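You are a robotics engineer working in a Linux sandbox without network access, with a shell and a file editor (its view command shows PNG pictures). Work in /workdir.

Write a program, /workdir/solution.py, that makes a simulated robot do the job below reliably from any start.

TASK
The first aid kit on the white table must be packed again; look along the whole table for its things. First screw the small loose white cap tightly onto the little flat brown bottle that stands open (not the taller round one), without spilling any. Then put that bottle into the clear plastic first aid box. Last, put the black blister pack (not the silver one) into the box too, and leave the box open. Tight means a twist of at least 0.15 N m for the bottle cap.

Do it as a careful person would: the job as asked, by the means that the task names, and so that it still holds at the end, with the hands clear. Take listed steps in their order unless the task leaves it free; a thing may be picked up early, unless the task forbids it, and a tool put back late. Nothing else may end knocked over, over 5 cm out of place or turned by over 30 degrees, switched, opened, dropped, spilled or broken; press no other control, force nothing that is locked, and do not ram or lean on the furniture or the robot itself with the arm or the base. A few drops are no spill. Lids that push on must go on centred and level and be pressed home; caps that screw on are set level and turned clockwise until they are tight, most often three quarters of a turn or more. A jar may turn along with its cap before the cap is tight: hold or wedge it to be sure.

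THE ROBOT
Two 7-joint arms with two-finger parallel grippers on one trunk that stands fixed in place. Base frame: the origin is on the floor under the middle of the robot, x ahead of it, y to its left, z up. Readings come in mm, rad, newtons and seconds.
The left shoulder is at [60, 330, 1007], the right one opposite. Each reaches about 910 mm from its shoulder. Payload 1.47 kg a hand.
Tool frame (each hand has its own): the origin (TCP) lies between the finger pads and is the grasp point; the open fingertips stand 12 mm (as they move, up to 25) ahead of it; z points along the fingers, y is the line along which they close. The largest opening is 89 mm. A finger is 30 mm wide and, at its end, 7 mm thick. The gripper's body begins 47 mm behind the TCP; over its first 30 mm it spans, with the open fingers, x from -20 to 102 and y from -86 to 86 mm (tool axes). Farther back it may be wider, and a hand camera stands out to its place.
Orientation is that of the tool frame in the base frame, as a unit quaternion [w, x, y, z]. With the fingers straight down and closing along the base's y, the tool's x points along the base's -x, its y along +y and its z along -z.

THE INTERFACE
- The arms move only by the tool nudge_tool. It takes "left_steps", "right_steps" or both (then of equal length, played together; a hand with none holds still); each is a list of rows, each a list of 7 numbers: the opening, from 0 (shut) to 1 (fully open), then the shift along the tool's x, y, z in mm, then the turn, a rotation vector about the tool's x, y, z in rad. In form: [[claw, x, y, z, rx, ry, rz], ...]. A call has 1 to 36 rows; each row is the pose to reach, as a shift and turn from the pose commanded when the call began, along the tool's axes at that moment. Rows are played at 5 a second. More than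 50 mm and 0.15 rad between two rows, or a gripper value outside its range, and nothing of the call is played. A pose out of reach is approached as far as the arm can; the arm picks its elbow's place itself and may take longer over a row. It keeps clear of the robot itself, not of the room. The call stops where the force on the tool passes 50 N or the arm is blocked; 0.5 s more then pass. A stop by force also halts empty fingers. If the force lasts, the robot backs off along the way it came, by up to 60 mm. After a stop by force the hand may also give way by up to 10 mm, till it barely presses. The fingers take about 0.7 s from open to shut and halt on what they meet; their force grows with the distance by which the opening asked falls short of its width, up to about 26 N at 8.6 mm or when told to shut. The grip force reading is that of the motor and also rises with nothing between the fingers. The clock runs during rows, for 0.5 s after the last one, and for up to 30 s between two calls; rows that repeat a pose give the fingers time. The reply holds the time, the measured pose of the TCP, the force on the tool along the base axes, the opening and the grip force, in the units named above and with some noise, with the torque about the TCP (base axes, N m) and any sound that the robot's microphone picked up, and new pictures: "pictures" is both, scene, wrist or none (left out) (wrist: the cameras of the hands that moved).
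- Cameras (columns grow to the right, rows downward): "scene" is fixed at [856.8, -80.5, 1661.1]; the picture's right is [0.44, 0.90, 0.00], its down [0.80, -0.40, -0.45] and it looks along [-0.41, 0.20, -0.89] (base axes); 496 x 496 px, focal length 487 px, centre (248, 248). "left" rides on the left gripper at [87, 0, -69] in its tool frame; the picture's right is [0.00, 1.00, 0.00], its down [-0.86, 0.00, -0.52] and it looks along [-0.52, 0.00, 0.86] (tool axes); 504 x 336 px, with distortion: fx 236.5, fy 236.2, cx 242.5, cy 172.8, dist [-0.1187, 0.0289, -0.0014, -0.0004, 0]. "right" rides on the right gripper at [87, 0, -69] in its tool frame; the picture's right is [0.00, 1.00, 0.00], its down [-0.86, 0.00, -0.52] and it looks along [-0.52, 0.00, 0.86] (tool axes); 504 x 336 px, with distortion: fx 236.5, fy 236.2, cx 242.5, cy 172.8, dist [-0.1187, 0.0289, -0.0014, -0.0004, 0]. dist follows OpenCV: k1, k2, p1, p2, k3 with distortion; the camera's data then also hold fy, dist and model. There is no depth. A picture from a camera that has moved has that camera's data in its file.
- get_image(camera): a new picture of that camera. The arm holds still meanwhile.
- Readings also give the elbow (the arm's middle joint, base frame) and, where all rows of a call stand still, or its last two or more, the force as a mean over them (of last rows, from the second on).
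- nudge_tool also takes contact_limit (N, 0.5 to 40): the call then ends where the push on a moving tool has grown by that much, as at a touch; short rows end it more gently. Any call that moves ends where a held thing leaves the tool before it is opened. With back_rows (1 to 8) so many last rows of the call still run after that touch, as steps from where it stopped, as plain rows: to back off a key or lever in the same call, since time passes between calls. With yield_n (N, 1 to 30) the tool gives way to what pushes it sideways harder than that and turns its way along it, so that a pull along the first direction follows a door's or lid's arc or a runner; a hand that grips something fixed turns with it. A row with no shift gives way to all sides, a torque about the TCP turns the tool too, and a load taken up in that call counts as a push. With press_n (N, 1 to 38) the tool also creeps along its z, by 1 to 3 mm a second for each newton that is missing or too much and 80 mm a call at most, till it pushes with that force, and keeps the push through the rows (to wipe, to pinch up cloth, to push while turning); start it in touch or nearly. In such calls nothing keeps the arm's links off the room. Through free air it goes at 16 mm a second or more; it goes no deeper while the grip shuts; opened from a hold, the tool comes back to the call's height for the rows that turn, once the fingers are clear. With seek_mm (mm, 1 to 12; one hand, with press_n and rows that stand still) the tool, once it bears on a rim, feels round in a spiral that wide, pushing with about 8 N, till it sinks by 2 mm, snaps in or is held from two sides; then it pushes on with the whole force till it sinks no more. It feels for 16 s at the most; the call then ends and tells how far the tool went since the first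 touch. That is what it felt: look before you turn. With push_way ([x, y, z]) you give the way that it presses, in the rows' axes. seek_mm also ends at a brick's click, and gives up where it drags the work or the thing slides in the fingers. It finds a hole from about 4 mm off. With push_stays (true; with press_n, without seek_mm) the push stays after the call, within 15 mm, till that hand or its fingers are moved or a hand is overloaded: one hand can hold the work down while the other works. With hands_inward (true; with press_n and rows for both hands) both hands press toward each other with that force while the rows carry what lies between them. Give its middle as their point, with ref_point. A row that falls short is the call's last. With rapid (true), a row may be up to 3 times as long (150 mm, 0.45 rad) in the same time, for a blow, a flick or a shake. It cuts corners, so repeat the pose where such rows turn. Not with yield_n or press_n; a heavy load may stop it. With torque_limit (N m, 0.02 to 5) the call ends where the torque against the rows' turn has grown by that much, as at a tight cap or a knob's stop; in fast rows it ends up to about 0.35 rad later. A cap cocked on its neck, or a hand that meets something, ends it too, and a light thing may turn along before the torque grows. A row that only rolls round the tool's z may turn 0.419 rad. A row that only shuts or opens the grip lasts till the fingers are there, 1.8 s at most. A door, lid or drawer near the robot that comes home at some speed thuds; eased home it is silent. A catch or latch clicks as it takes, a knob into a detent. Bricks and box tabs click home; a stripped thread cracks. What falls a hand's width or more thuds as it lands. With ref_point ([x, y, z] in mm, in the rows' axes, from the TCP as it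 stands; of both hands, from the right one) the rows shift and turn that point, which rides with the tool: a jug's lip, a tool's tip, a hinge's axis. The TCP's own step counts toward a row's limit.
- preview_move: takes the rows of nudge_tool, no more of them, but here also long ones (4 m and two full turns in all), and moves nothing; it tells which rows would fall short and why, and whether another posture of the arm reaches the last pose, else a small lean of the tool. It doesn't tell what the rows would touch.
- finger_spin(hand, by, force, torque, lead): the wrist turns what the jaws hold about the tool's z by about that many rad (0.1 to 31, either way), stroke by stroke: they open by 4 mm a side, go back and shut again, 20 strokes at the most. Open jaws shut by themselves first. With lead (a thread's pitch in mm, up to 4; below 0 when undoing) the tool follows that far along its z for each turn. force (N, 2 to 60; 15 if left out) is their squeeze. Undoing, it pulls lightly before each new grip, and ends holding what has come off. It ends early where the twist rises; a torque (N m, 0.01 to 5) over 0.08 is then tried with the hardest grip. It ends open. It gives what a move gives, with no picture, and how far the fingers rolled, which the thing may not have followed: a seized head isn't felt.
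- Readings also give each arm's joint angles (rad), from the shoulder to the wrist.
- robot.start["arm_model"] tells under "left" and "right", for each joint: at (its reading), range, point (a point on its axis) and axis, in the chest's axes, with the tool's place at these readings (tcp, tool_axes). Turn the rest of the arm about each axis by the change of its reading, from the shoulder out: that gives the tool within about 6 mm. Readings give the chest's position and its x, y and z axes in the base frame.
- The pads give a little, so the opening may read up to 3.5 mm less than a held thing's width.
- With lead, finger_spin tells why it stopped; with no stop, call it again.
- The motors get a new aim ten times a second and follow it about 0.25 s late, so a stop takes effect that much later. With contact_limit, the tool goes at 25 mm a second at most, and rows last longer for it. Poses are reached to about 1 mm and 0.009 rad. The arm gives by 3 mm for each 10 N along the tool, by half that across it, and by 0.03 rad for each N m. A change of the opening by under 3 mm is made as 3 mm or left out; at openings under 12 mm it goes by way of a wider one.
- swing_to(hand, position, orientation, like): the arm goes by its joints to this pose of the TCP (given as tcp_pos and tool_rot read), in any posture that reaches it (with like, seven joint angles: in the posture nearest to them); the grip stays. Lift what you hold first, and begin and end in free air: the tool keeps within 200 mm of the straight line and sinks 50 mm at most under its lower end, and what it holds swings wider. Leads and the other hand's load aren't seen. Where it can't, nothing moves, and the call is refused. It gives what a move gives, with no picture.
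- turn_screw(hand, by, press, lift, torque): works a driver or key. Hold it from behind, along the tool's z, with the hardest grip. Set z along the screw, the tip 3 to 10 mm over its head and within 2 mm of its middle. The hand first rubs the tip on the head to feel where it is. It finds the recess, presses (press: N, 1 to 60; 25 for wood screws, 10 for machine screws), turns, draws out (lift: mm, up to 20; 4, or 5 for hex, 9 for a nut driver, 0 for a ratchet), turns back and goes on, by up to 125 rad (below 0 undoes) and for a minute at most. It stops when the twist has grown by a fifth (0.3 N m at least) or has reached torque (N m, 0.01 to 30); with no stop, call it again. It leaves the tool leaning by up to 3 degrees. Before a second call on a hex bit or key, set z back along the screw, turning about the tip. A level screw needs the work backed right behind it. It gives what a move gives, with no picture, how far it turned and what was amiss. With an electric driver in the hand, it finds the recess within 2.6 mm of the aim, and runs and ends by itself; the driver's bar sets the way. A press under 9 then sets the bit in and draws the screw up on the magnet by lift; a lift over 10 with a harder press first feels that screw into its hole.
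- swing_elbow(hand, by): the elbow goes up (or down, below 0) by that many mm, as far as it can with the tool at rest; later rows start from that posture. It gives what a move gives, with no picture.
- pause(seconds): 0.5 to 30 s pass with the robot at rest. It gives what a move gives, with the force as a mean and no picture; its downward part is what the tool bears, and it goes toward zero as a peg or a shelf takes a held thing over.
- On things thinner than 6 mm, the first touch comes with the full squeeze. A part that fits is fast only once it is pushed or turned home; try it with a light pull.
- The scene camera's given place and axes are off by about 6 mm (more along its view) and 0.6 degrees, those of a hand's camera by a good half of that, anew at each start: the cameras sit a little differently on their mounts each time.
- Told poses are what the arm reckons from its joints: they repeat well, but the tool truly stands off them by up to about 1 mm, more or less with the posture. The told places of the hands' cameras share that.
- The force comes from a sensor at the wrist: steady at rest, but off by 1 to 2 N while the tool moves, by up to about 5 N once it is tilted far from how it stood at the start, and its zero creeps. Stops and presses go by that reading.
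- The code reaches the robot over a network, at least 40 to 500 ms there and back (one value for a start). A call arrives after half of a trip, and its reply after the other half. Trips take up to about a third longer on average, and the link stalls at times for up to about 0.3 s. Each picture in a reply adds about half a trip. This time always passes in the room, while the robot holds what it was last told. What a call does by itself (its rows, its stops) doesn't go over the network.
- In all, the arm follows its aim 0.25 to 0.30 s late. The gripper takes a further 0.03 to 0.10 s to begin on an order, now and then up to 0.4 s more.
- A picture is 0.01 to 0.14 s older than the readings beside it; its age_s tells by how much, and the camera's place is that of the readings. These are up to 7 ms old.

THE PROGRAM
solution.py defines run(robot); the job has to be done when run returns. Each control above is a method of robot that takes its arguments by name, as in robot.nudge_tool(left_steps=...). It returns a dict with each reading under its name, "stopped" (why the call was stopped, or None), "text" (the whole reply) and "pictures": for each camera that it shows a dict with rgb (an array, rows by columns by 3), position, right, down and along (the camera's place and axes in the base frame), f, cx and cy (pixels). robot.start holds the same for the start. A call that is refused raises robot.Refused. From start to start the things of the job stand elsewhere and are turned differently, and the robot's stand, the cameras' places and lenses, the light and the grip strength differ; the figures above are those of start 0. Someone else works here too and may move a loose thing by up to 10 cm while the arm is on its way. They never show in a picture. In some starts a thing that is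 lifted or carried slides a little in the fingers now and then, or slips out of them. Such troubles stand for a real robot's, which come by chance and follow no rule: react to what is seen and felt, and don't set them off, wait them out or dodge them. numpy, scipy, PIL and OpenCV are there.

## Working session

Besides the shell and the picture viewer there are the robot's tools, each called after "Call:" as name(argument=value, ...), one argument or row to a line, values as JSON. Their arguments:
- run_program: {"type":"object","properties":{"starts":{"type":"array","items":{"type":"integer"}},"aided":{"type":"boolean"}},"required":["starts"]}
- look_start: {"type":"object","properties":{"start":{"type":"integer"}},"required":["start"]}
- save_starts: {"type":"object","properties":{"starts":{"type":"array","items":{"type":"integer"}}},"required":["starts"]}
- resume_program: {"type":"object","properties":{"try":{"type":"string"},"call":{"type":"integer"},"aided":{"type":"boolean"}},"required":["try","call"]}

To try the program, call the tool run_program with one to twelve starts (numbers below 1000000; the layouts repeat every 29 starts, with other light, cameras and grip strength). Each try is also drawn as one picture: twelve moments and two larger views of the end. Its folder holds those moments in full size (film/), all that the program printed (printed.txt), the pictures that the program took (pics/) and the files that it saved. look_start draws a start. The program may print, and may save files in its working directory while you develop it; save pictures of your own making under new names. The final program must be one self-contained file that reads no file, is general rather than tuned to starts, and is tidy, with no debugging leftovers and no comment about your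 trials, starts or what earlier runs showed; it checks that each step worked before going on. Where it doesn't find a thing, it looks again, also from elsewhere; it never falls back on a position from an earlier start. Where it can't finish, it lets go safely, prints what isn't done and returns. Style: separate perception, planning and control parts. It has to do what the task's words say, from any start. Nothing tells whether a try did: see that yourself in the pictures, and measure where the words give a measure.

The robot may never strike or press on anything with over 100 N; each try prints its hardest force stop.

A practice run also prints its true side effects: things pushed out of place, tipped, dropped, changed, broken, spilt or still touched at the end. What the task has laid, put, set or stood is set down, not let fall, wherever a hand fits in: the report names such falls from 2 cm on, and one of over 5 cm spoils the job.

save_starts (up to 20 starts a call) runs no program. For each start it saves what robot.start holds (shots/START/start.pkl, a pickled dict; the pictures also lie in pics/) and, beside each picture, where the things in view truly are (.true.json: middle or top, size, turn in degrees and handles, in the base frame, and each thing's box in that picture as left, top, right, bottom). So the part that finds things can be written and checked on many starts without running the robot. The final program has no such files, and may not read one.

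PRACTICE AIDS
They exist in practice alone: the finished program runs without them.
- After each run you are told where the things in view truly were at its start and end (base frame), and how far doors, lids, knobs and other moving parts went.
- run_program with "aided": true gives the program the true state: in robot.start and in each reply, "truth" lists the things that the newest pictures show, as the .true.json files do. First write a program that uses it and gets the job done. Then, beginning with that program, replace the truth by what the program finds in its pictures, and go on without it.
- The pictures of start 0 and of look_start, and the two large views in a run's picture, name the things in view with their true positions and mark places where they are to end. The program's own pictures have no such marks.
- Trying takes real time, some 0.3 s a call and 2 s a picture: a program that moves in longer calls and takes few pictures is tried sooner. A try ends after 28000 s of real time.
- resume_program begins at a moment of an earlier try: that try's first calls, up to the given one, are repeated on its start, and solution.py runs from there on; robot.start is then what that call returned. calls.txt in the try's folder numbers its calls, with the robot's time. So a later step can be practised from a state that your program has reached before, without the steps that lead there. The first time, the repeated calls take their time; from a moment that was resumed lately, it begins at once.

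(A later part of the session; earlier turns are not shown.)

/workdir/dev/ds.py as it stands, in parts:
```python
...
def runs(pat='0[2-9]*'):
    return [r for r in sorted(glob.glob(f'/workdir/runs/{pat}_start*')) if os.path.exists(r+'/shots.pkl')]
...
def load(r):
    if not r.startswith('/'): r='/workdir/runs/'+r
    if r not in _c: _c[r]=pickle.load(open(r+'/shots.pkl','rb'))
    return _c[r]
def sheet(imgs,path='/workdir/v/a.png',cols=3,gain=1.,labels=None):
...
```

```bash
cd /workdir/dev; cat src/e_task.py; cat src/y_truth.py src/z_dev.py
```

```text
# ======================================================================================================
# The job
# ======================================================================================================

NAMES = {"bottle": "flat brown bottle", "cap": "white cap", "pack": "black blister pack", "box": "first aid box"}
TIGHT_TWIST = 0.15
AIMED_TWIST = 0.23
MOST_ATTEMPTS = 5


class Job:
    def __init__(self, robot):
        self.link = Link(robot)
        arms = {side: Arm(robot.start, side) for side in ("left", "right")}
        self.hands = {side: Hand(self.link, arm) for side, arm in arms.items()}
        self.left, self.right = self.hands["left"], self.hands["right"]
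        self.world = World()
        self.planner = Planner(arms, self.world)
        self.eyes = Eyes(self.link)
        self.holding = {}           # by side: the plan under which a thing is carried; None for one held where it stands

    # ---- looking ----

    def look_from(self, hand, xy, height=1000.0):
        pose = Pose(at_height(xy, height), 0.0, rad(25))
        hand.withdraw()
        hand.swing(pose)
        if hand.opening < FULL_OPENING:
            hand.set_fingers(FULL_OPENING)
        return self.eyes.view(hand)

    def survey(self, *kinds):
        """Find things anywhere on the table, looking from more places until all are found."""
        views, wanted = [self.eyes.scene_view()], list(kinds)
        stops = ([("left", (560, 250)), ("right", (560, -200)), ("left", (700, 200)), ("right", (700, -160))],
                 [("left", (470, 290)), ("right", (470, -130)), ("right", (560, -420), 1100), ("right", (690, -420), 1100)])
        for round_ in stops:
            for side, *where in round_:
                views.append(self.look_from(self.hands[side], *where))
            for kind in list(wanted):
                place = self.eyes.find(kind, views, self.world)
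                if place:
                    self.world.note(kind, place)
                    wanted.remove(kind)
            if not wanted:
                break
        for hand in self.hands.values():
            hand.park()
        if wanted:
            raise Setback("the " + " and the ".join(NAMES[kind] for kind in wanted) + " could not be found")
        return views

    def look_again(self, hand, kind, radius=130.0):
        """Find a thing near its last known place in a new picture of a hand's camera."""
        place = self.eyes.find(kind, [self.eyes.view(hand)], self.world, self.world.places[kind], radius)
        if place:
            self.world.note(kind, place)
        return place

    def inspect_box(self, *kinds):
        """Measure the box and map what lies in it; tells which of some things are among that."""
        self.right.park()
        box = self.world.places["box"]
        views = [self.look_from(self.left, box.xy + (-30, shift), 950) for shift in (-30, 30)]
        box = self.eyes.find("box", views, self.world, box, 130.0)
        if box is None:
            raise Setback("the box is not where it was")
        self.world.note("box", box)
        inside = {kind: self.eyes.find_in_box(kind, views, box) for kind in kinds}
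        inside = {kind: place for kind, place in inside.items() if place}
        self.world.places.update(inside)
        self.world.contents = self.eyes.contents(views, box, inside)
        return set(inside)

    def find_edge(self):
        """See where the table's front edge runs, then feel exactly how far away it is."""
        pack, hand = self.world.places["pack"].xy, self.left
        views = [self.look_from(hand, (max(pack[0] - 60, 450), min(pack[1], 300) + shift), height)
                 for shift, height in ((-70, 1010), (0, 950))]
        seen = self.world.edge = self.eyes.table_edge(views, self.world)
        way = seen and self.planner.edge_touch()
        self.world.edge = None
        if not way:
            raise Setback("the table's edge could not be found within reach")
        hand.travel(over(way[0], DRAG_GRIP.width), DRAG_GRIP.width)
        hand.move(over(way[0], hand.opening, TABLE_Z + 12))
        hand.move(way[0], step=3, contact_limit=3)
        touched = hand.try_move(way[1], step=1.0, contact_limit=2.5)
        touch = hand.pose.point((FINGER_HALF - 0.5, 0, 0))[:2]
        hand.move(way[0])
        if not touched:
            raise Setback("the table's edge is not where it was seen")
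        self.world.edge = seen._replace(xy=touch)

    # ---- taking and putting ----

    def reach(self, make_plan):
        """Bring the fingers over a thing, looking on the way; a thing that has moved is planned for anew."""
        for _ in range(4):
            plan = make_plan()
            if plan is None:
                return None
            hand, kind = self.hands[plan.side], plan.grip.kind
            for other in self.hands.values():
                if other is not hand and other.side not in self.holding:
                    other.park()
            hand.travel(plan.approach()[0], plan.grip.opening)
            hand.way_out = [plan.approach()[0]]
            plan = self.look_and_adjust(hand, plan)
            if plan:
                hand.move(plan.approach()[1], step=20)
                plan = self.look_and_adjust(hand, plan)
            if plan:
                hand.move(plan.approach()[1])
                return plan
        raise Setback(f"the {NAMES[kind]} does not stay in place")

    def look_and_adjust(self, hand, plan):
        """The plan for the thing's place as it is seen now; None if a new plan is needed."""
        kind = plan.grip.kind
        place = self.look_again(hand, kind)
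        if place:
            return plan.adjusted(place)
        hand.withdraw()
        if not self.look_again(hand, kind):
            raise Setback(f"the {NAMES[kind]} is not where it was")
        return None

    def close_on(self, plan):
        if not self.hands[plan.side].grasp(plan.grasp, plan.grip):
            raise Setback(f"the fingers did not close on the {NAMES[plan.grip.kind]}")
        self.holding[plan.side] = None

    def carry(self, plan, poses, step):
        hand = self.hands[plan.side]
        self.holding[plan.side], hand.way_out = plan, []
        for pose in poses:
            if distance(pose.position, hand.pose.position) + 100 * abs(pose.yaw - hand.pose.yaw) < 2.5:
                continue
            if not hand.carry(pose, plan.grip, step):
                del self.holding[plan.side]
                raise Setback(f"the {NAMES[plan.grip.kind]} slipped out of the fingers")

    def transfer(self, make_plan, step=15.0):
        """Take a thing and set it down at its goal; tells whether there was a way to."""
        plan = self.reach(make_plan)
        if plan is None:
            return False
        hand = self.hands[plan.side]
        self.close_on(plan)
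        self.carry(plan, [plan.grasp.raised(plan.lift), *plan.onward[:-1]], step)
        hand.set_down(plan.onward[-1])
        del self.holding[plan.side]
        self.world.note(plan.grip.kind, plan.goal)
        hand.move(over(hand.pose, hand.width), step=15)
        return True

    def bring_nearer(self, grips, side):
        goal = self.planner.nearer_spot(grips[0].kind, side)
        if goal is None or not self.transfer(lambda: self.planner.shift(grips, goal), step=11):
            raise Setback(f"there is no room to take the {NAMES[grips[0].kind]}")

    # ---- capping the bottle ----

    def bottle_place(self):
        place = self.world.places["bottle"]
        return place._replace(yaw=HOLD_YAW + wrap(place.yaw - HOLD_YAW, np.pi))

    def plan_hold(self):
        return HoldPlan.at(self.bottle_place()) if self.planner.is_station(self.bottle_place()) else None

    def hold_bottle(self):
        """Stand the bottle where both hands can work on it, and hold it there with the left hand."""
        for _ in range(4):
            hold = self.reach(self.plan_hold)
            if hold:
                self.close_on(hold)
                return hold
            goal = self.planner.station()
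            if goal is None or not self.transfer(lambda: self.planner.shift(BODY_GRIPS, goal), step=11):
                raise Setback("there is no way to bring the bottle between the hands")
        raise Setback("the bottle does not stay between the hands")

    def seat_cap(self, plan, hold):
        """Set the held cap on the neck; gives the hand's pose with the cap sunk over it."""
        hand, neck = self.right, hold.place.xy
        rim = plan.grasp.position[2] + BOTTLE_HEIGHT
        for radius in (4, 6, 8):
            self.carry(plan, [cap_pose(neck, BOTTLE_HEIGHT + 35)], 20)
            aim = self.eyes.aim_cap(self.eyes.view(hand), hold.place)
            if aim is None:
                break
            hand.move(cap_pose(aim, BOTTLE_HEIGHT + 10), step=5, contact_limit=4)
            hand.feel_down(24)
            touch = hand.pose.position[2]
            if touch > rim - CAP_SEAT_DEPTH + 2:
                hand.seek(radius)
            height = hand.pose.position[2]
            sunk = touch - height > CAP_SEAT_DEPTH - 2 or abs(rim - CAP_SEAT_DEPTH - height) < 2
            if sunk and abs(rim - CAP_SEAT_DEPTH - height) < 7 and hand.holds(CAP_GRIP.width):
                return hand.pose._replace(yaw=STROKE[0], tilt=0.0)
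            hand.move(hand.pose.raised(12), step=4)
        raise Setback("the cap did not go onto the neck")

    def screw_cap(self, seat):
        """Turn the seated cap clockwise, stroke by stroke, until the wrist feels that it is tight."""
        hand, done, best, slack = self.right, 0.0, 0.0, self.right.twist

        def pose(yaw):
            return seat._replace(yaw=yaw).raised(-THREAD_PITCH * (done + STROKE[0] - yaw) / (2 * np.pi))

        for stroke in range(12):
            if stroke:
                hand.set_fingers(CAP_GRIP.width + 11)
                hand.move(pose(STROKE[0]))
                slack = hand.twist
                hand.set_fingers(0, pose(STROKE[0]))
                if not hand.holds(CAP_GRIP.width) or not self.left.holds(FACE_GRIP.width):
                    raise Setback("the cap or the bottle is no longer in the fingers")
            if best < 0.06:
                hand.try_move(pose(STROKE[1]), torque_limit=0.08)
            while best < AIMED_TWIST and hand.pose.yaw > STROKE[1] + rad(3):
                hand.try_move(pose(hand.pose.yaw - rad(4)))
                best = max(best, hand.twist - slack)
            done += STROKE[0] - hand.pose.yaw
            if best >= AIMED_TWIST or (best > TIGHT_TWIST + 0.03 and STROKE[0] - hand.pose.yaw > rad(60)):
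                break
        return best, done

    def cap_bottle(self):
        hold = self.hold_bottle()
        plan = self.reach(lambda: self.planner.fetch_cap(hold))
        if plan is None:
            self.let_go()
            self.bring_nearer([CAP_GRIP], "right")
            raise Setback("the cap had to be moved within reach")
        self.close_on(plan)
        self.carry(plan, [plan.grasp.raised(plan.lift)], 20)
        seat = self.seat_cap(plan, hold)
        self.holding["right"] = None
        twist, angle = self.screw_cap(seat)
        if twist < TIGHT_TWIST:
            raise Setback("the cap does not get tight")
        print(f"The cap is tight: {twist:.2f} N m after {np.degrees(angle):.0f} degrees.")
        del self.world.places["cap"]
        self.let_go()

    # ---- packing ----

    def stow_bottle(self):
        self.inspect_box("bottle")
        if not self.transfer(self.planner.stow_bottle):
            self.bring_nearer(BODY_GRIPS, "left")
            raise Setback("the bottle had to be moved within reach")
        if "bottle" not in self.inspect_box("bottle"):
            raise Setback("the bottle is not to be seen in the box")

    def slide_pack_to_edge(self):
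        for _ in range(6):
            if self.planner.pack_overhangs():
                return
            plan = self.reach(self.planner.drag_pack)
            if plan is None:
                break
            hand = self.hands[plan.side]
            hand.drag(plan.onward[:-1])
            hand.way_out = []
            hand.move(over(hand.pose, hand.width), step=20)
            self.world.note("pack", plan.goal)
            if not self.look_again(hand, "pack"):
                raise Setback("the pack did not come along")
        raise Setback("there is no way to slide the pack to the table's edge")

    def stow_pack(self):
        if not self.world.in_box(self.world.places["pack"].xy):
            if self.world.edge is None:
                self.find_edge()
            self.slide_pack_to_edge()
            self.inspect_box("bottle")
            if not self.transfer(self.planner.stow_pack):
                raise Setback("there is no way to take the pack into the box")
        if self.inspect_box("bottle", "pack") != {"bottle", "pack"}:
            raise Setback("the bottle and the pack are not both to be seen in the box")

    # ---- the whole ----

    def put_back(self, hand, plan):
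        """Set a carried thing down again on bare table."""
        refuge = plan.refuge()
        height = max(refuge.position[2], hand.pose.position[2]) - refuge.position[2]
        if height > 15:
            height = max(height, RIM_HEIGHT + SLIDE_ROOM)
            hand.carry(hand.pose.raised(refuge.position[2] + height - hand.pose.position[2]), plan.grip, 15)
        hand.carry(refuge.raised(height), plan.grip, 12)
        hand.set_down(refuge.raised(plan.place.z + max(plan.grip.tip_height, 0) - refuge.point(hand_corners(plan.grip.width))[:, 2].min()))

    def let_go(self):
        """Put down whatever is carried, open both hands and take them away."""
        for hand in (self.right, self.left):
            plan = self.holding.pop(hand.side, None)
            if plan and hand.holds(plan.grip.width):
                self.put_back(hand, plan)
            elif hand.pose.position[2] < SWING_Z - 30:
                hand.set_fingers(hand.width + (10 if self.world.in_box(hand.pose.position) else 22))
            hand.park()

    def persist(self, step, *kinds):
        """Do a step; after a setback let go, look for its things anew and do it again."""
        for attempt in range(1, MOST_ATTEMPTS + 1):
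            try:
                if attempt > 1:
                    self.let_go()
                    self.survey("box", *kinds)
                return step()
            except Setback as setback:
                print(f"Attempt {attempt}: {setback}.")
        raise Setback("too many attempts")

    def look_round(self):
        self.world.clutter = self.eyes.clutter(self.survey("box", "bottle", "cap", "pack"), self.world)

    def run(self):
        self.persist(self.look_round)
        self.persist(self.cap_bottle, "bottle", "cap")
        self.persist(self.stow_bottle, "bottle")
        self.persist(self.stow_pack, "pack")
        self.let_go()


def run(robot):
    Job(robot).run()
class Eyes:
    """Development stand-in that reads the truth."""
    NAMES={'bottle':'antiseptic bottle','cap':'bottle cap','pack':'blister pack','box':'first aid box'}
    def __init__(s,link): s.link=link
    def view(s,hand): return s.link.call('get_image',camera=hand.side)['truth']
    def scene_view(s): return s.link.call('get_image',camera='scene')['truth']
    def find(s,kind,views,world,near=None,radius=0):
        for v in views[::-1]:
            for t in v:
                if t['name']==s.NAMES[kind] and (kind!='pack' or t['centre'][1]>-150):
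                    note('find',kind,t['centre'],t.get('yaw'),t.get('tilt'))
                    if kind=='bottle' and t.get('tilt',0)>15 or t['centre'][2]<700: return None
                    xy=np.array(t['centre'][:2]); inb=kind!='box' and world and 'box' in world.places and world.in_box(xy)
                    if kind=='box' and not hasattr(s,'edge'): s.edge=xy+(-233,0)
                    return Place(xy,rad(t.get('yaw',0)),TABLE_Z+(FLOOR_HEIGHT if inb else 0))
    def find_in_box(s,kind,views,box):
        p=s.find(kind,views,None)
        if p and np.all(np.abs(box.local(p.xy))<MOUTH_HALF): return p._replace(z=TABLE_Z+FLOOR_HEIGHT)
    def contents(s,views,box,inside):
        g=lambda c,h:np.array(list(product(np.linspace(-h[0],h[0],int(h[0]/3)),np.linspace(-h[1],h[1],int(h[1]/3)))))+c
        return box.points(np.vstack([g((-47,-81),(13,21)),g((-42,6),(14,35)),g((0,80),(55,16))]))[:,:2]
    def clutter(s,views,world):
        return world.places['box'].points(outline((35,21))+(44,-163))[:,:2]
    def table_edge(s,views,world): return Place(s.edge,0.)
    def aim_cap(s,view,place):
        p=s.find('bottle',[view],None); c=s.find('cap',[view],None)
        if p and c: return p.xy-(c.xy-np.array(s.link.readings['right_tcp_pos'][:2]))




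# ---------------- development overlay ----------------
import pickle, time, traceback
LOG=[]; SHOTS=[]; T0=time.time()
def _f(x): return np.round(np.array(x,float),1).tolist()
_call=Link.call
def call(self,control,**a):
    import sys
    st=[]; f=sys._getframe(1)
    while f:
        if f.f_code.co_name not in('_play','try_move','run','call','<module>','_run') and f.f_code.co_filename==call.__code__.co_filename: st.append(f.f_code.co_name)
        f=f.f_back
    tag='/'.join(st[::-1]); r=_call(self,control,**a); R=self.readings
    if r.get('truth') is not None:
        self.truth=r['truth']
    if control=='get_image':
        c=a['camera']; SHOTS.append(dict(tag=tag,cam=c,pic=r['pictures'][c],truth=r.get('truth'),n=len(LOG)+1,
            **{k:R.get(c+'_'+k) for k in('tcp_pos','tool_rot','gripper_width')})); LOG.append(f"{len(LOG)+1} {tag} pic {c}")
    else:
        h=a.get('hand') or ('left' if 'left_steps' in a else 'right'); g=lambda k:R[h+'_'+k]
        A=Rotation.from_quat(np.roll(g('tool_rot'),-1)).as_matrix()
        LOG.append(f"{len(LOG)+1} {R['t']} {h[0]} {tag} {g('tcp_pos')} y{np.degrees(np.arctan2(A[0,1],-A[1,1])):.0f} t{np.degrees(np.arctan2(A[2,0],-A[2,2])):.0f} F{g('force')} Tz{g('torque')[2]} w{g('gripper_width')}/{g('gripper_force')} q{_f(g('joint angles'))} e{g('elbow')[1]:.0f} {(r['stopped'] or '')[22:95]} {[l for l in r['text'].splitlines() if 'sound' in l or 'heard' in l] or ''}".replace(', ',','))
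    return r
Link.call=call
def note(*a): LOG.append(f"   # "+' '.join(str(x) for x in a)) if False else NOTES.append((len(LOG),' '.join(str(x) for x in a)))
NOTES=[]
_run=run
def run(robot):
    try: _run(robot)
    except Exception as e:
        print('FAILED',repr(e)[:200]); note(traceback.format_exc())
    finally:
        out=[]
        for i,l in enumerate(['start']+LOG):
            out.append(l); out+=['    # '+t for n,t in NOTES if n==i]
        open('log.txt','w').write('\n'.join(out)+'\n')
        pickle.dump(dict(shots=SHOTS,start={k:v for k,v in robot.start.items()}),open('shots.pkl','wb'))
```

```bash
cd /workdir/dev; sed -n 293,330p src/c_planning.py; cat cam.py ds.py; cat lg.sh x.sh; ls /workdir /workdir/runs | head -120
```

```text
    def gaps(self, cloud):
        """Each obstacle point's distance from the opened hand or from the pack's way down."""
        beside = np.maximum(np.abs(self.goal.local(cloud)) - max(PACK_HALF), 0)
        return np.minimum(hand_gaps(self.release, PACK_GRIP.width + 10, cloud), np.linalg.norm(beside, axis=1))


HOLD_YAW = rad(120)
STROKE = (HOLD_YAW - rad(140), HOLD_YAW - rad(220))      # the right hand's yaws that keep it clear of the left


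def cap_pose(xy, height, yaw=STROKE[0]):
    """The right hand's pose with the foot of the held cap at a height over the table."""
    return CAP_GRIP.pose(Place(xy, z=TABLE_Z + height), yaw, 0.0)


def first(items):
    return next(filter(None, items), None)


class Planner:
    """Chooses grasps, places and routes that the arms can follow without touching anything."""

    def __init__(self, arms, world):
        self.arms, self.world = arms, world

    # ---- for any thing ----

    def _arm_can(self, side, route, opening=FULL_OPENING):
        return self.arms[side].can_do(route, self.world.side_limit(), opening)

    def _rooms(self, plan, poses):
        """The room round the hand and the thing that it holds, at each of some poses."""
        kind = plan.grip.kind
        others = np.vstack([self.world.obstacles(kind), self.world.clutter_cloud()])
        tree, load = cKDTree(others), (solid(kind, plan.place) - plan.grasp.position) @ plan.grasp.axes
        return (min(clearance(pose, plan.grip.width, others), tree.query(pose.point(load))[0].min()) for pose in poses)

import numpy as np, cv2, pickle, json
class Cam:
    def __init__(s,p):
        s.rgb=p.get('rgb'); s.o=np.array(p['position'],float)
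        R=np.array([p['right'],p['down'],p['along']],float).T
        u,_,vt=np.linalg.svd(R); s.R=u@vt
        s.K=np.array([[p['f'],0,p['cx']],[0,p.get('fy',p['f']),p['cy']],[0,0,1.]])
        s.d=np.array(p.get('dist',[0]*5),float); s.p=p
    def proj(s,P):
        P=np.asarray(P,float); c=(P-s.o)@s.R
        x=c[...,0]/c[...,2]; y=c[...,1]/c[...,2]; r2=x*x+y*y
        k1,k2,p1,p2,k3=s.d; g=1+k1*r2+k2*r2**2+k3*r2**3
        xd=x*g+2*p1*x*y+p2*(r2+2*x*x); yd=y*g+p1*(r2+2*y*y)+2*p2*x*y
        return np.stack([s.K[0,0]*xd+s.K[0,2],s.K[1,1]*yd+s.K[1,2]],-1)
    def ray(s,uv):
        uv=np.asarray(uv,float).reshape(-1,1,2)
        n=cv2.undistortPointsIter(uv,s.K,s.d,None,None,(3,50,1e-9)).reshape(-1,2)
        return np.c_[n,np.ones(len(n))]@s.R.T
    def at(s,uv,z):
        r=s.ray(uv); return s.o+r*((z-s.o[2])/r[:,2])[:,None]
    def ortho(s,x0,x1,y0,y1,z,res=1.):
        X,Y=np.meshgrid(np.arange(x0,x1,res),np.arange(y0,y1,res),indexing='ij')
        uv=s.proj(np.stack([X,Y,np.full_like(X,z)],-1)).astype(np.float32)
        return cv2.remap(s.rgb,uv[...,0],uv[...,1],cv2.INTER_CUBIC)
def start(i): return pickle.load(open(f'/workdir/shots/{i}/start.pkl','rb'))
def truth(i):
    th={}
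    for c in ['scene','left','right']:
        for t in json.load(open(f'/workdir/shots/{i}/pics/000_{c}.true.json'))['things']:
            th[(t['name'],tuple(t['centre']))]=t
    return list(th.values())
def load(path):
    p=json.load(open(path[:-4]+'.json')); p['rgb']=cv2.imread(path)[...,::-1].copy(); return Cam(p)
import pickle,glob,numpy as np,cv2,os,re
def runs(pat='0[2-9]*'):
    return [r for r in sorted(glob.glob(f'/workdir/runs/{pat}_start*')) if os.path.exists(r+'/shots.pkl')]
_c={}
def load(r):
    if not r.startswith('/'): r='/workdir/runs/'+r
    if r not in _c: _c[r]=pickle.load(open(r+'/shots.pkl','rb'))
    return _c[r]
def sheet(imgs,path='/workdir/v/a.png',cols=3,gain=1.,labels=None):
    h=max(i.shape[0] for i in imgs); w=max(i.shape[1] for i in imgs); out=np.zeros((h*-(-len(imgs)//cols),w*cols,3),'uint8')
    for k,i in enumerate(imgs):
        if i.ndim==2: i=np.dstack([i]*3)
        i=np.clip(i*gain,0,255).astype('uint8').copy()
        if labels: cv2.putText(i,str(labels[k]),(3,12),0,.42,(255,255,0),1)
        out[k//cols*h:k//cols*h+i.shape[0],k%cols*w:k%cols*w+i.shape[1]]=i
    cv2.imwrite(path,out[...,::-1])
#!/bin/bash
# lg.sh run from to
sed 's/ q\[[^]]*\]//; s/cap_bottle\///; s/the force on the tool changed by as much as was asked.*/TOUCH/; s/[a-z ]*hand): //' /workdir/runs/$1*/log.txt | awk -v a=${2:-0} -v b=${3:-9999} '{ if ($1+0>0) n=$1+0; if (n>=a && n<=b) print }' | cut -c1-${4:-200}
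#!/bin/bash
# x.sh experiment [truth|dev]: the real program with run() replaced
cd /workdir/dev; ./build.sh ${2:-truth} /tmp/x.py; (cat /tmp/x.py; cat $1.py; echo "_run=experiment") > /workdir/solution.py; python3 -m py_compile /workdir/solution.py
/workdir:
__pycache__
dev
pics
runs
shots
solution.py
start0
v

/workdir/runs:
003_start0
004_start0
005_start0
006_start6
007_start6
008_start6
009_start6
010_start6
011_start6
012_start6
013_start6
014_start6
015_start6
016_start6
017_start4
018_start4
019_start4
020_start23
021_start0
021_start4
022_start1
022_start10
022_start16
022_start2
022_start20
022_start21
022_start23
022_start28
022_start3
022_start5
022_start8
022_start9
023_start2
024_start2
025_start2
026_start1
026_start3
026_start4
027_start1
027_start3
027_start9
028_start2
028_start21
028_start5
028_start9
```

```bash
cd /workdir/dev; python3 - <<'E'
import ds
d=ds.load('/workdir/runs/028_start2') if False else None
import pickle
d=pickle.load(open('/workdir/runs/028_start2/shots.pkl','rb'))
for i,s in enumerate(d['shots']):
    print(i,s['n'],s['tag'],s['cam'],s['tcp_pos'],s['gripper_width'])
p=d['shots'][1]['pic']; print({k:(v if k!='rgb' else v.shape) for k,v in p.items()})
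print(d['shots'][1]['truth'][:3])
print(d['start'].keys())
E
```

```text
0 1 persist/look_round/survey/scene_view scene None None
1 3 persist/look_round/survey/look_from/view left [560.4, 250.1, 999.4] 88.9
2 5 persist/look_round/survey/look_from/view right [559.6, -199.9, 1000.0] 88.9
3 7 persist/look_round/survey/look_from/view left [700.0, 199.8, 999.7] 88.9
4 9 persist/look_round/survey/look_from/view right [700.4, -159.9, 999.9] 88.9
5 14 persist/cap_bottle/hold_bottle/transfer/reach/look_and_adjust/look_again/view left [535.7, 169.3, 876.9] 54.0
6 16 persist/cap_bottle/hold_bottle/transfer/reach/look_and_adjust/look_again/view left [536.1, 168.2, 851.9] 54.0
7 30 persist/cap_bottle/hold_bottle/reach/look_and_adjust/look_again/view left [502.2, 68.5, 858.3] 54.3
8 32 persist/cap_bottle/hold_bottle/reach/look_and_adjust/look_again/view left [525.7, 32.2, 816.5] 54.3
9 40 persist/cap_bottle/reach/look_and_adjust/look_again/view right [609.7, -111.3, 878.1] 48.6
10 42 persist/cap_bottle/reach/look_and_adjust/look_again/view right [611.0, -108.9, 776.6] 48.6
11 50 persist/cap_bottle/seat_cap/view right [554.8, -19.7, 878.5] 22.8
12 84 persist/stow_bottle/inspect_box/look_from/view left [705.9, 180.9, 949.7] 88.9
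13 87 persist/stow_bottle/inspect_box/look_from/view left [706.4, 240.6, 949.8] 88.9
14 91 persist/stow_bottle/transfer/reach/look_and_adjust/look_again/view left [557.0, -21.1, 879.5] 54.0
15 93 persist/stow_bottle/transfer/reach/look_and_adjust/look_again/view left [557.4, -21.6, 854.8] 54.0
16 110 persist/stow_bottle/inspect_box/look_from/view left [705.9, 181.0, 949.7] 88.9
17 113 persist/stow_bottle/inspect_box/look_from/view left [706.2, 240.8, 949.8] 88.9
18 116 persist/stow_pack/find_edge/look_from/view left [655.8, 229.9, 1009.8] 88.9
19 118 persist/stow_pack/find_edge/look_from/view left [656.1, 300.0, 949.4] 88.9
20 130 persist/stow_pack/slide_pack_to_edge/reach/look_and_adjust/look_again/view left [722.7, 417.2, 880.8] 23.9
21 132 persist/stow_pack/slide_pack_to_edge/reach/look_and_adjust/look_again/view left [722.4, 416.1, 767.6] 23.9
22 138 persist/stow_pack/slide_pack_to_edge/look_again/view left [516.6, 391.0, 879.1] 23.9
23 142 persist/stow_pack/slide_pack_to_edge/reach/look_and_adjust/look_again/view left [525.3, 393.6, 879.4] 23.9
24 144 persist/stow_pack/slide_pack_to_edge/reach/look_and_adjust/look_again/view left [525.8, 393.3, 767.7] 23.9
25 149 persist/stow_pack/slide_pack_to_edge/look_again/view left [517.2, 393.7, 878.0] 23.9
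26 153 persist/stow_pack/inspect_box/look_from/view left [705.7, 180.6, 950.1] 88.5
27 155 persist/stow_pack/inspect_box/look_from/view left [705.8, 241.8, 949.8] 88.5
28 159 persist/stow_pack/transfer/reach/look_and_adjust/look_again/view left [483.1, 394.4, 866.3] 88.5
29 161 persist/stow_pack/transfer/reach/look_and_adjust/look_again/view left [483.7, 392.9, 755.1] 88.5
30 179 persist/stow_pack/inspect_box/look_from/view left [706.1, 181.1, 950.4] 88.9
31 181 persist/stow_pack/inspect_box/look_from/view left [706.2, 240.7, 950.2] 88.9
{'position': array([ 609.7,  250.8, 1097.1]), 'right': array([ 0.0014, -1.    ,  0.004 ]), 'down': array([-0.9941, -0.001 ,  0.1081]), 'along': array([-0.1081, -0.0041, -0.9941]), 'f': 236.5, 'cx': 242.5, 'cy': 172.8, 'fy': 236.2, 'dist': array([-0.1187,  0.0289, -0.0014, -0.0004,  0.    ]), 'model': 'radial', 'age_s': 0.079, 'rgb': (336, 504, 3)}
[{'name': 'antiseptic bottle', 'centre': [536.0, 169.0, 773.0], 'size': [52.0, 28.0, 87.0], 'yaw': -73.0, 'tilt': 0, 'foot_top_z': [730.0, 817.0]}, {'name': 'first aid box', 'centre': [736.0, 211.0, 770.0], 'size': [162.0, 240.0, 74.0], 'yaw': 1.0, 'tilt': 0, 'foot_top_z': [733.0, 807.0]}, {'name': 'blister pack', 'centre': [716.0, 421.0, 732.0], 'size': [64.0, 59.0, 4.0], 'yaw': 146.0, 'tilt': 0, 'foot_top_z': [730.0, 734.0]}]
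dict_keys(['stopped', 'text', 't', 'left_tcp_pos', 'left_tool_rot', 'left_force', 'left_torque', 'left_gripper_width', 'left_gripper_force', 'left_joint angles', 'left_elbow', 'right_tcp_pos', 'right_tool_rot', 'right_force', 'right_torque', 'right_gripper_width', 'right_gripper_force', 'right_joint angles', 'right_elbow', 'chest position', 'chest axes', 'truth', 'pictures', 'arm_model'])
```

```bash
cd /workdir/dev; python3 - <<'E'
import ds
d=ds.load('028_start2')
S=d['shots']
ds.sheet([s['pic']['rgb'] for s in S[1:13]],cols=3,gain=1.5,labels=[f"{i+1} {s['cam']}" for i,s in enumerate(S[1:13])])
ds.sheet([s['pic']['rgb'] for s in [S[k] for k in (14,15,16,18,19,20,21,22,26,28,29,30)]],path='/workdir/v/b.png',cols=3,gain=1.5,labels=(14,15,16,18,19,20,21,22,26,28,29,30))
E
```

```text
(no output)
```

View /workdir/v/a.png

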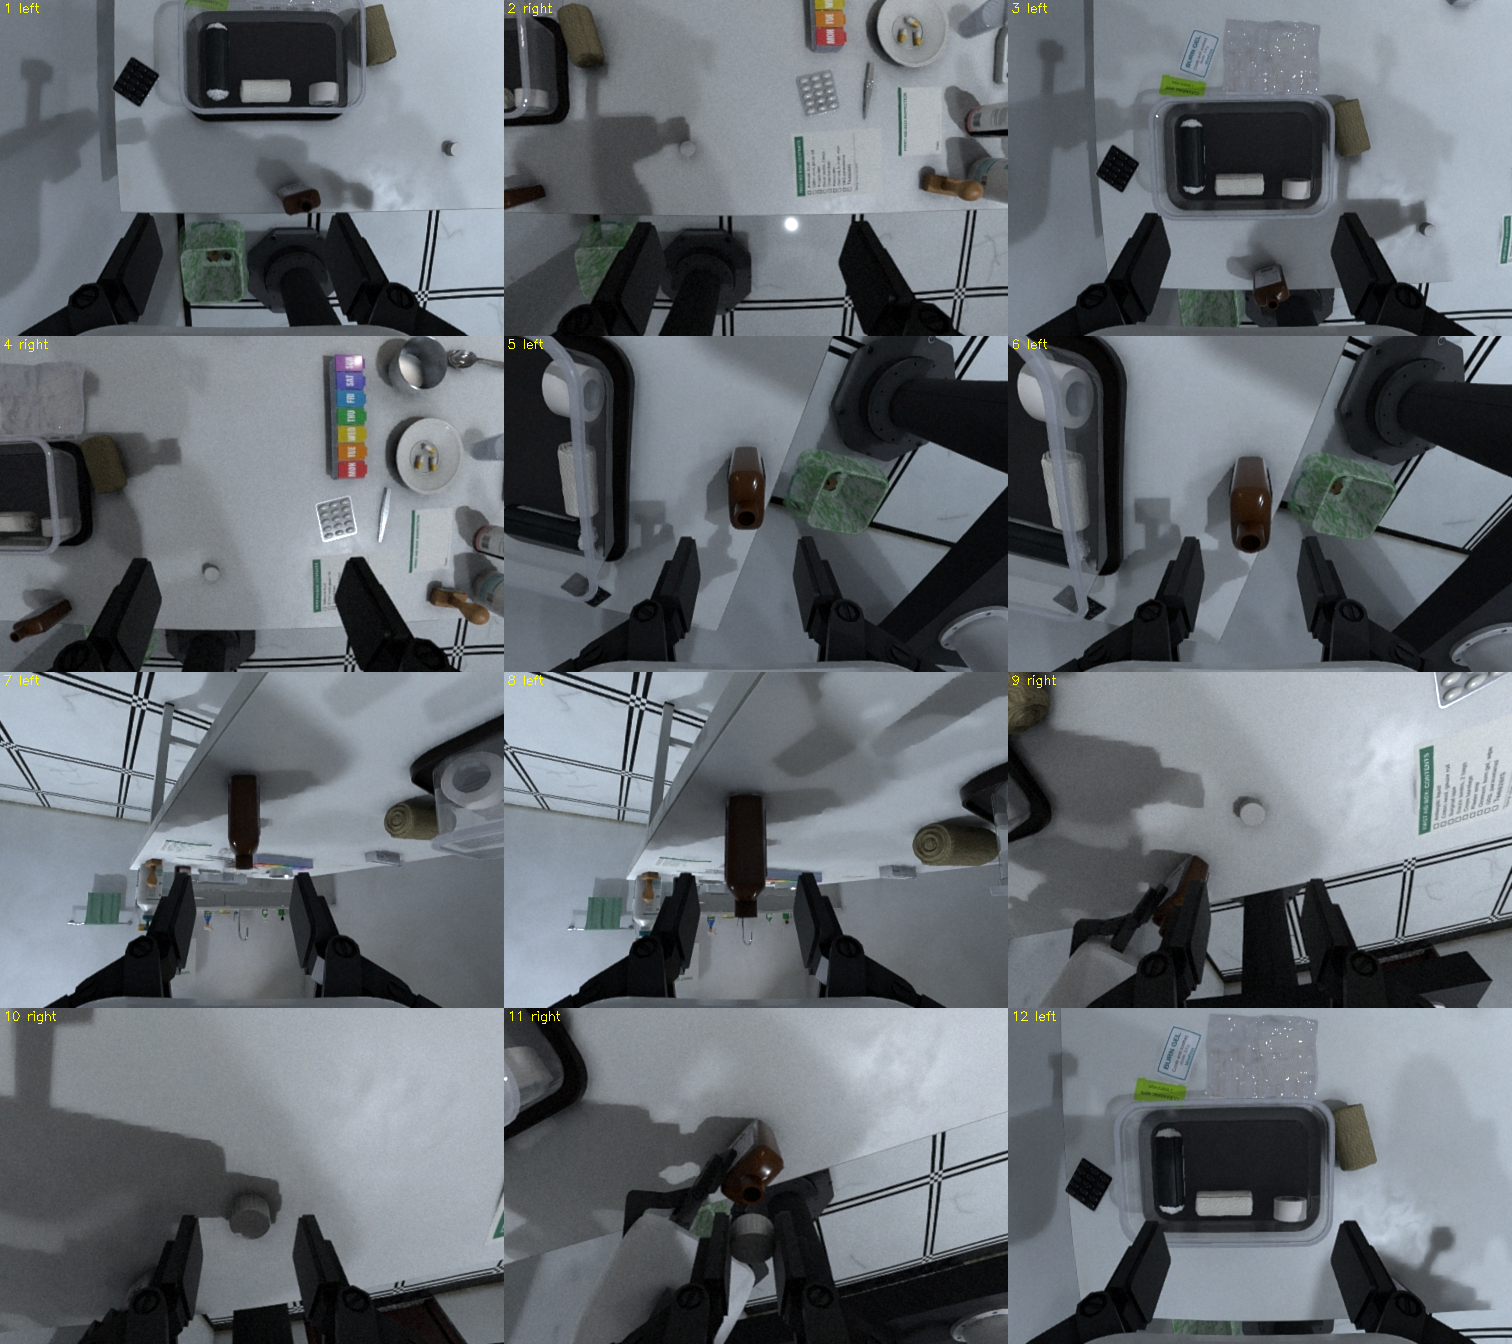

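View /workdir/v/b.png

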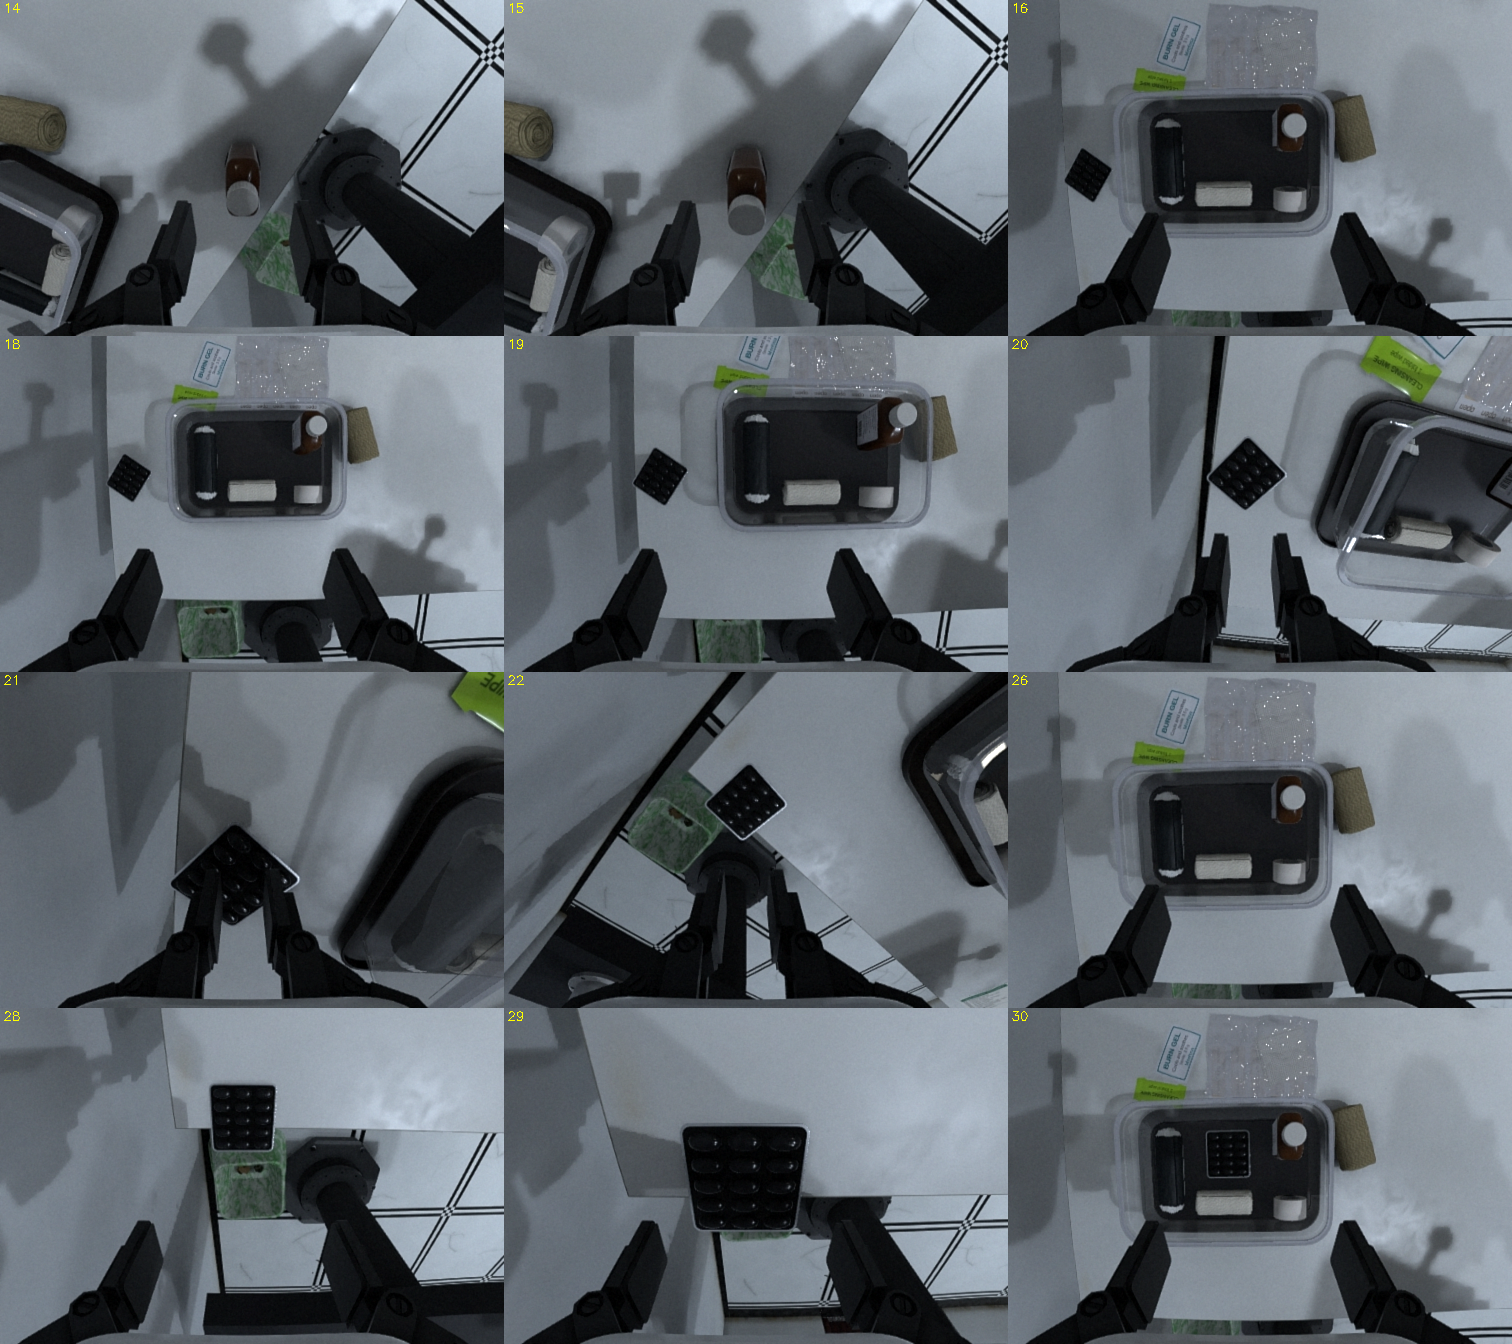

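```bash
cd /workdir/dev; python3 - <<'E'
import ds,numpy as np,cv2
for r in ds.runs():
    d=ds.load(r); print(r[-11:],len(d['shots']),end='; ')
ims=[]
for r,side in (('028_start2','left'),('028_start5','right'),('028_start9','left')):
    d=ds.load(r)
    P=[s['pic']['rgb'] for s in d['shots'][:5] if s['cam']==side]+[d['start']['pictures'][side]['rgb']]
    m=np.max(P,0)[195:336,40:460]
    ims.append(cv2.resize((255*(m/255.)**.55).astype('uint8'),None,fx=3,fy=3,interpolation=cv2.INTER_CUBIC))
ds.sheet(ims,cols=1)
E
```

```text
/021_start0 27; /021_start4 25; /022_start1 21; 022_start10 21; 022_start16 7; /022_start2 16; 022_start20 27; 022_start21 7; 022_start23 24; 022_start28 16; /022_start3 23; /022_start5 16; /022_start8 29; /022_start9 28; /026_start1 27; /026_start3 7; /026_start4 26; /027_start1 35; /027_start3 35; /027_start9 10; /028_start2 32; 028_start21 69; /028_start5 31; /028_start9 36; 
```

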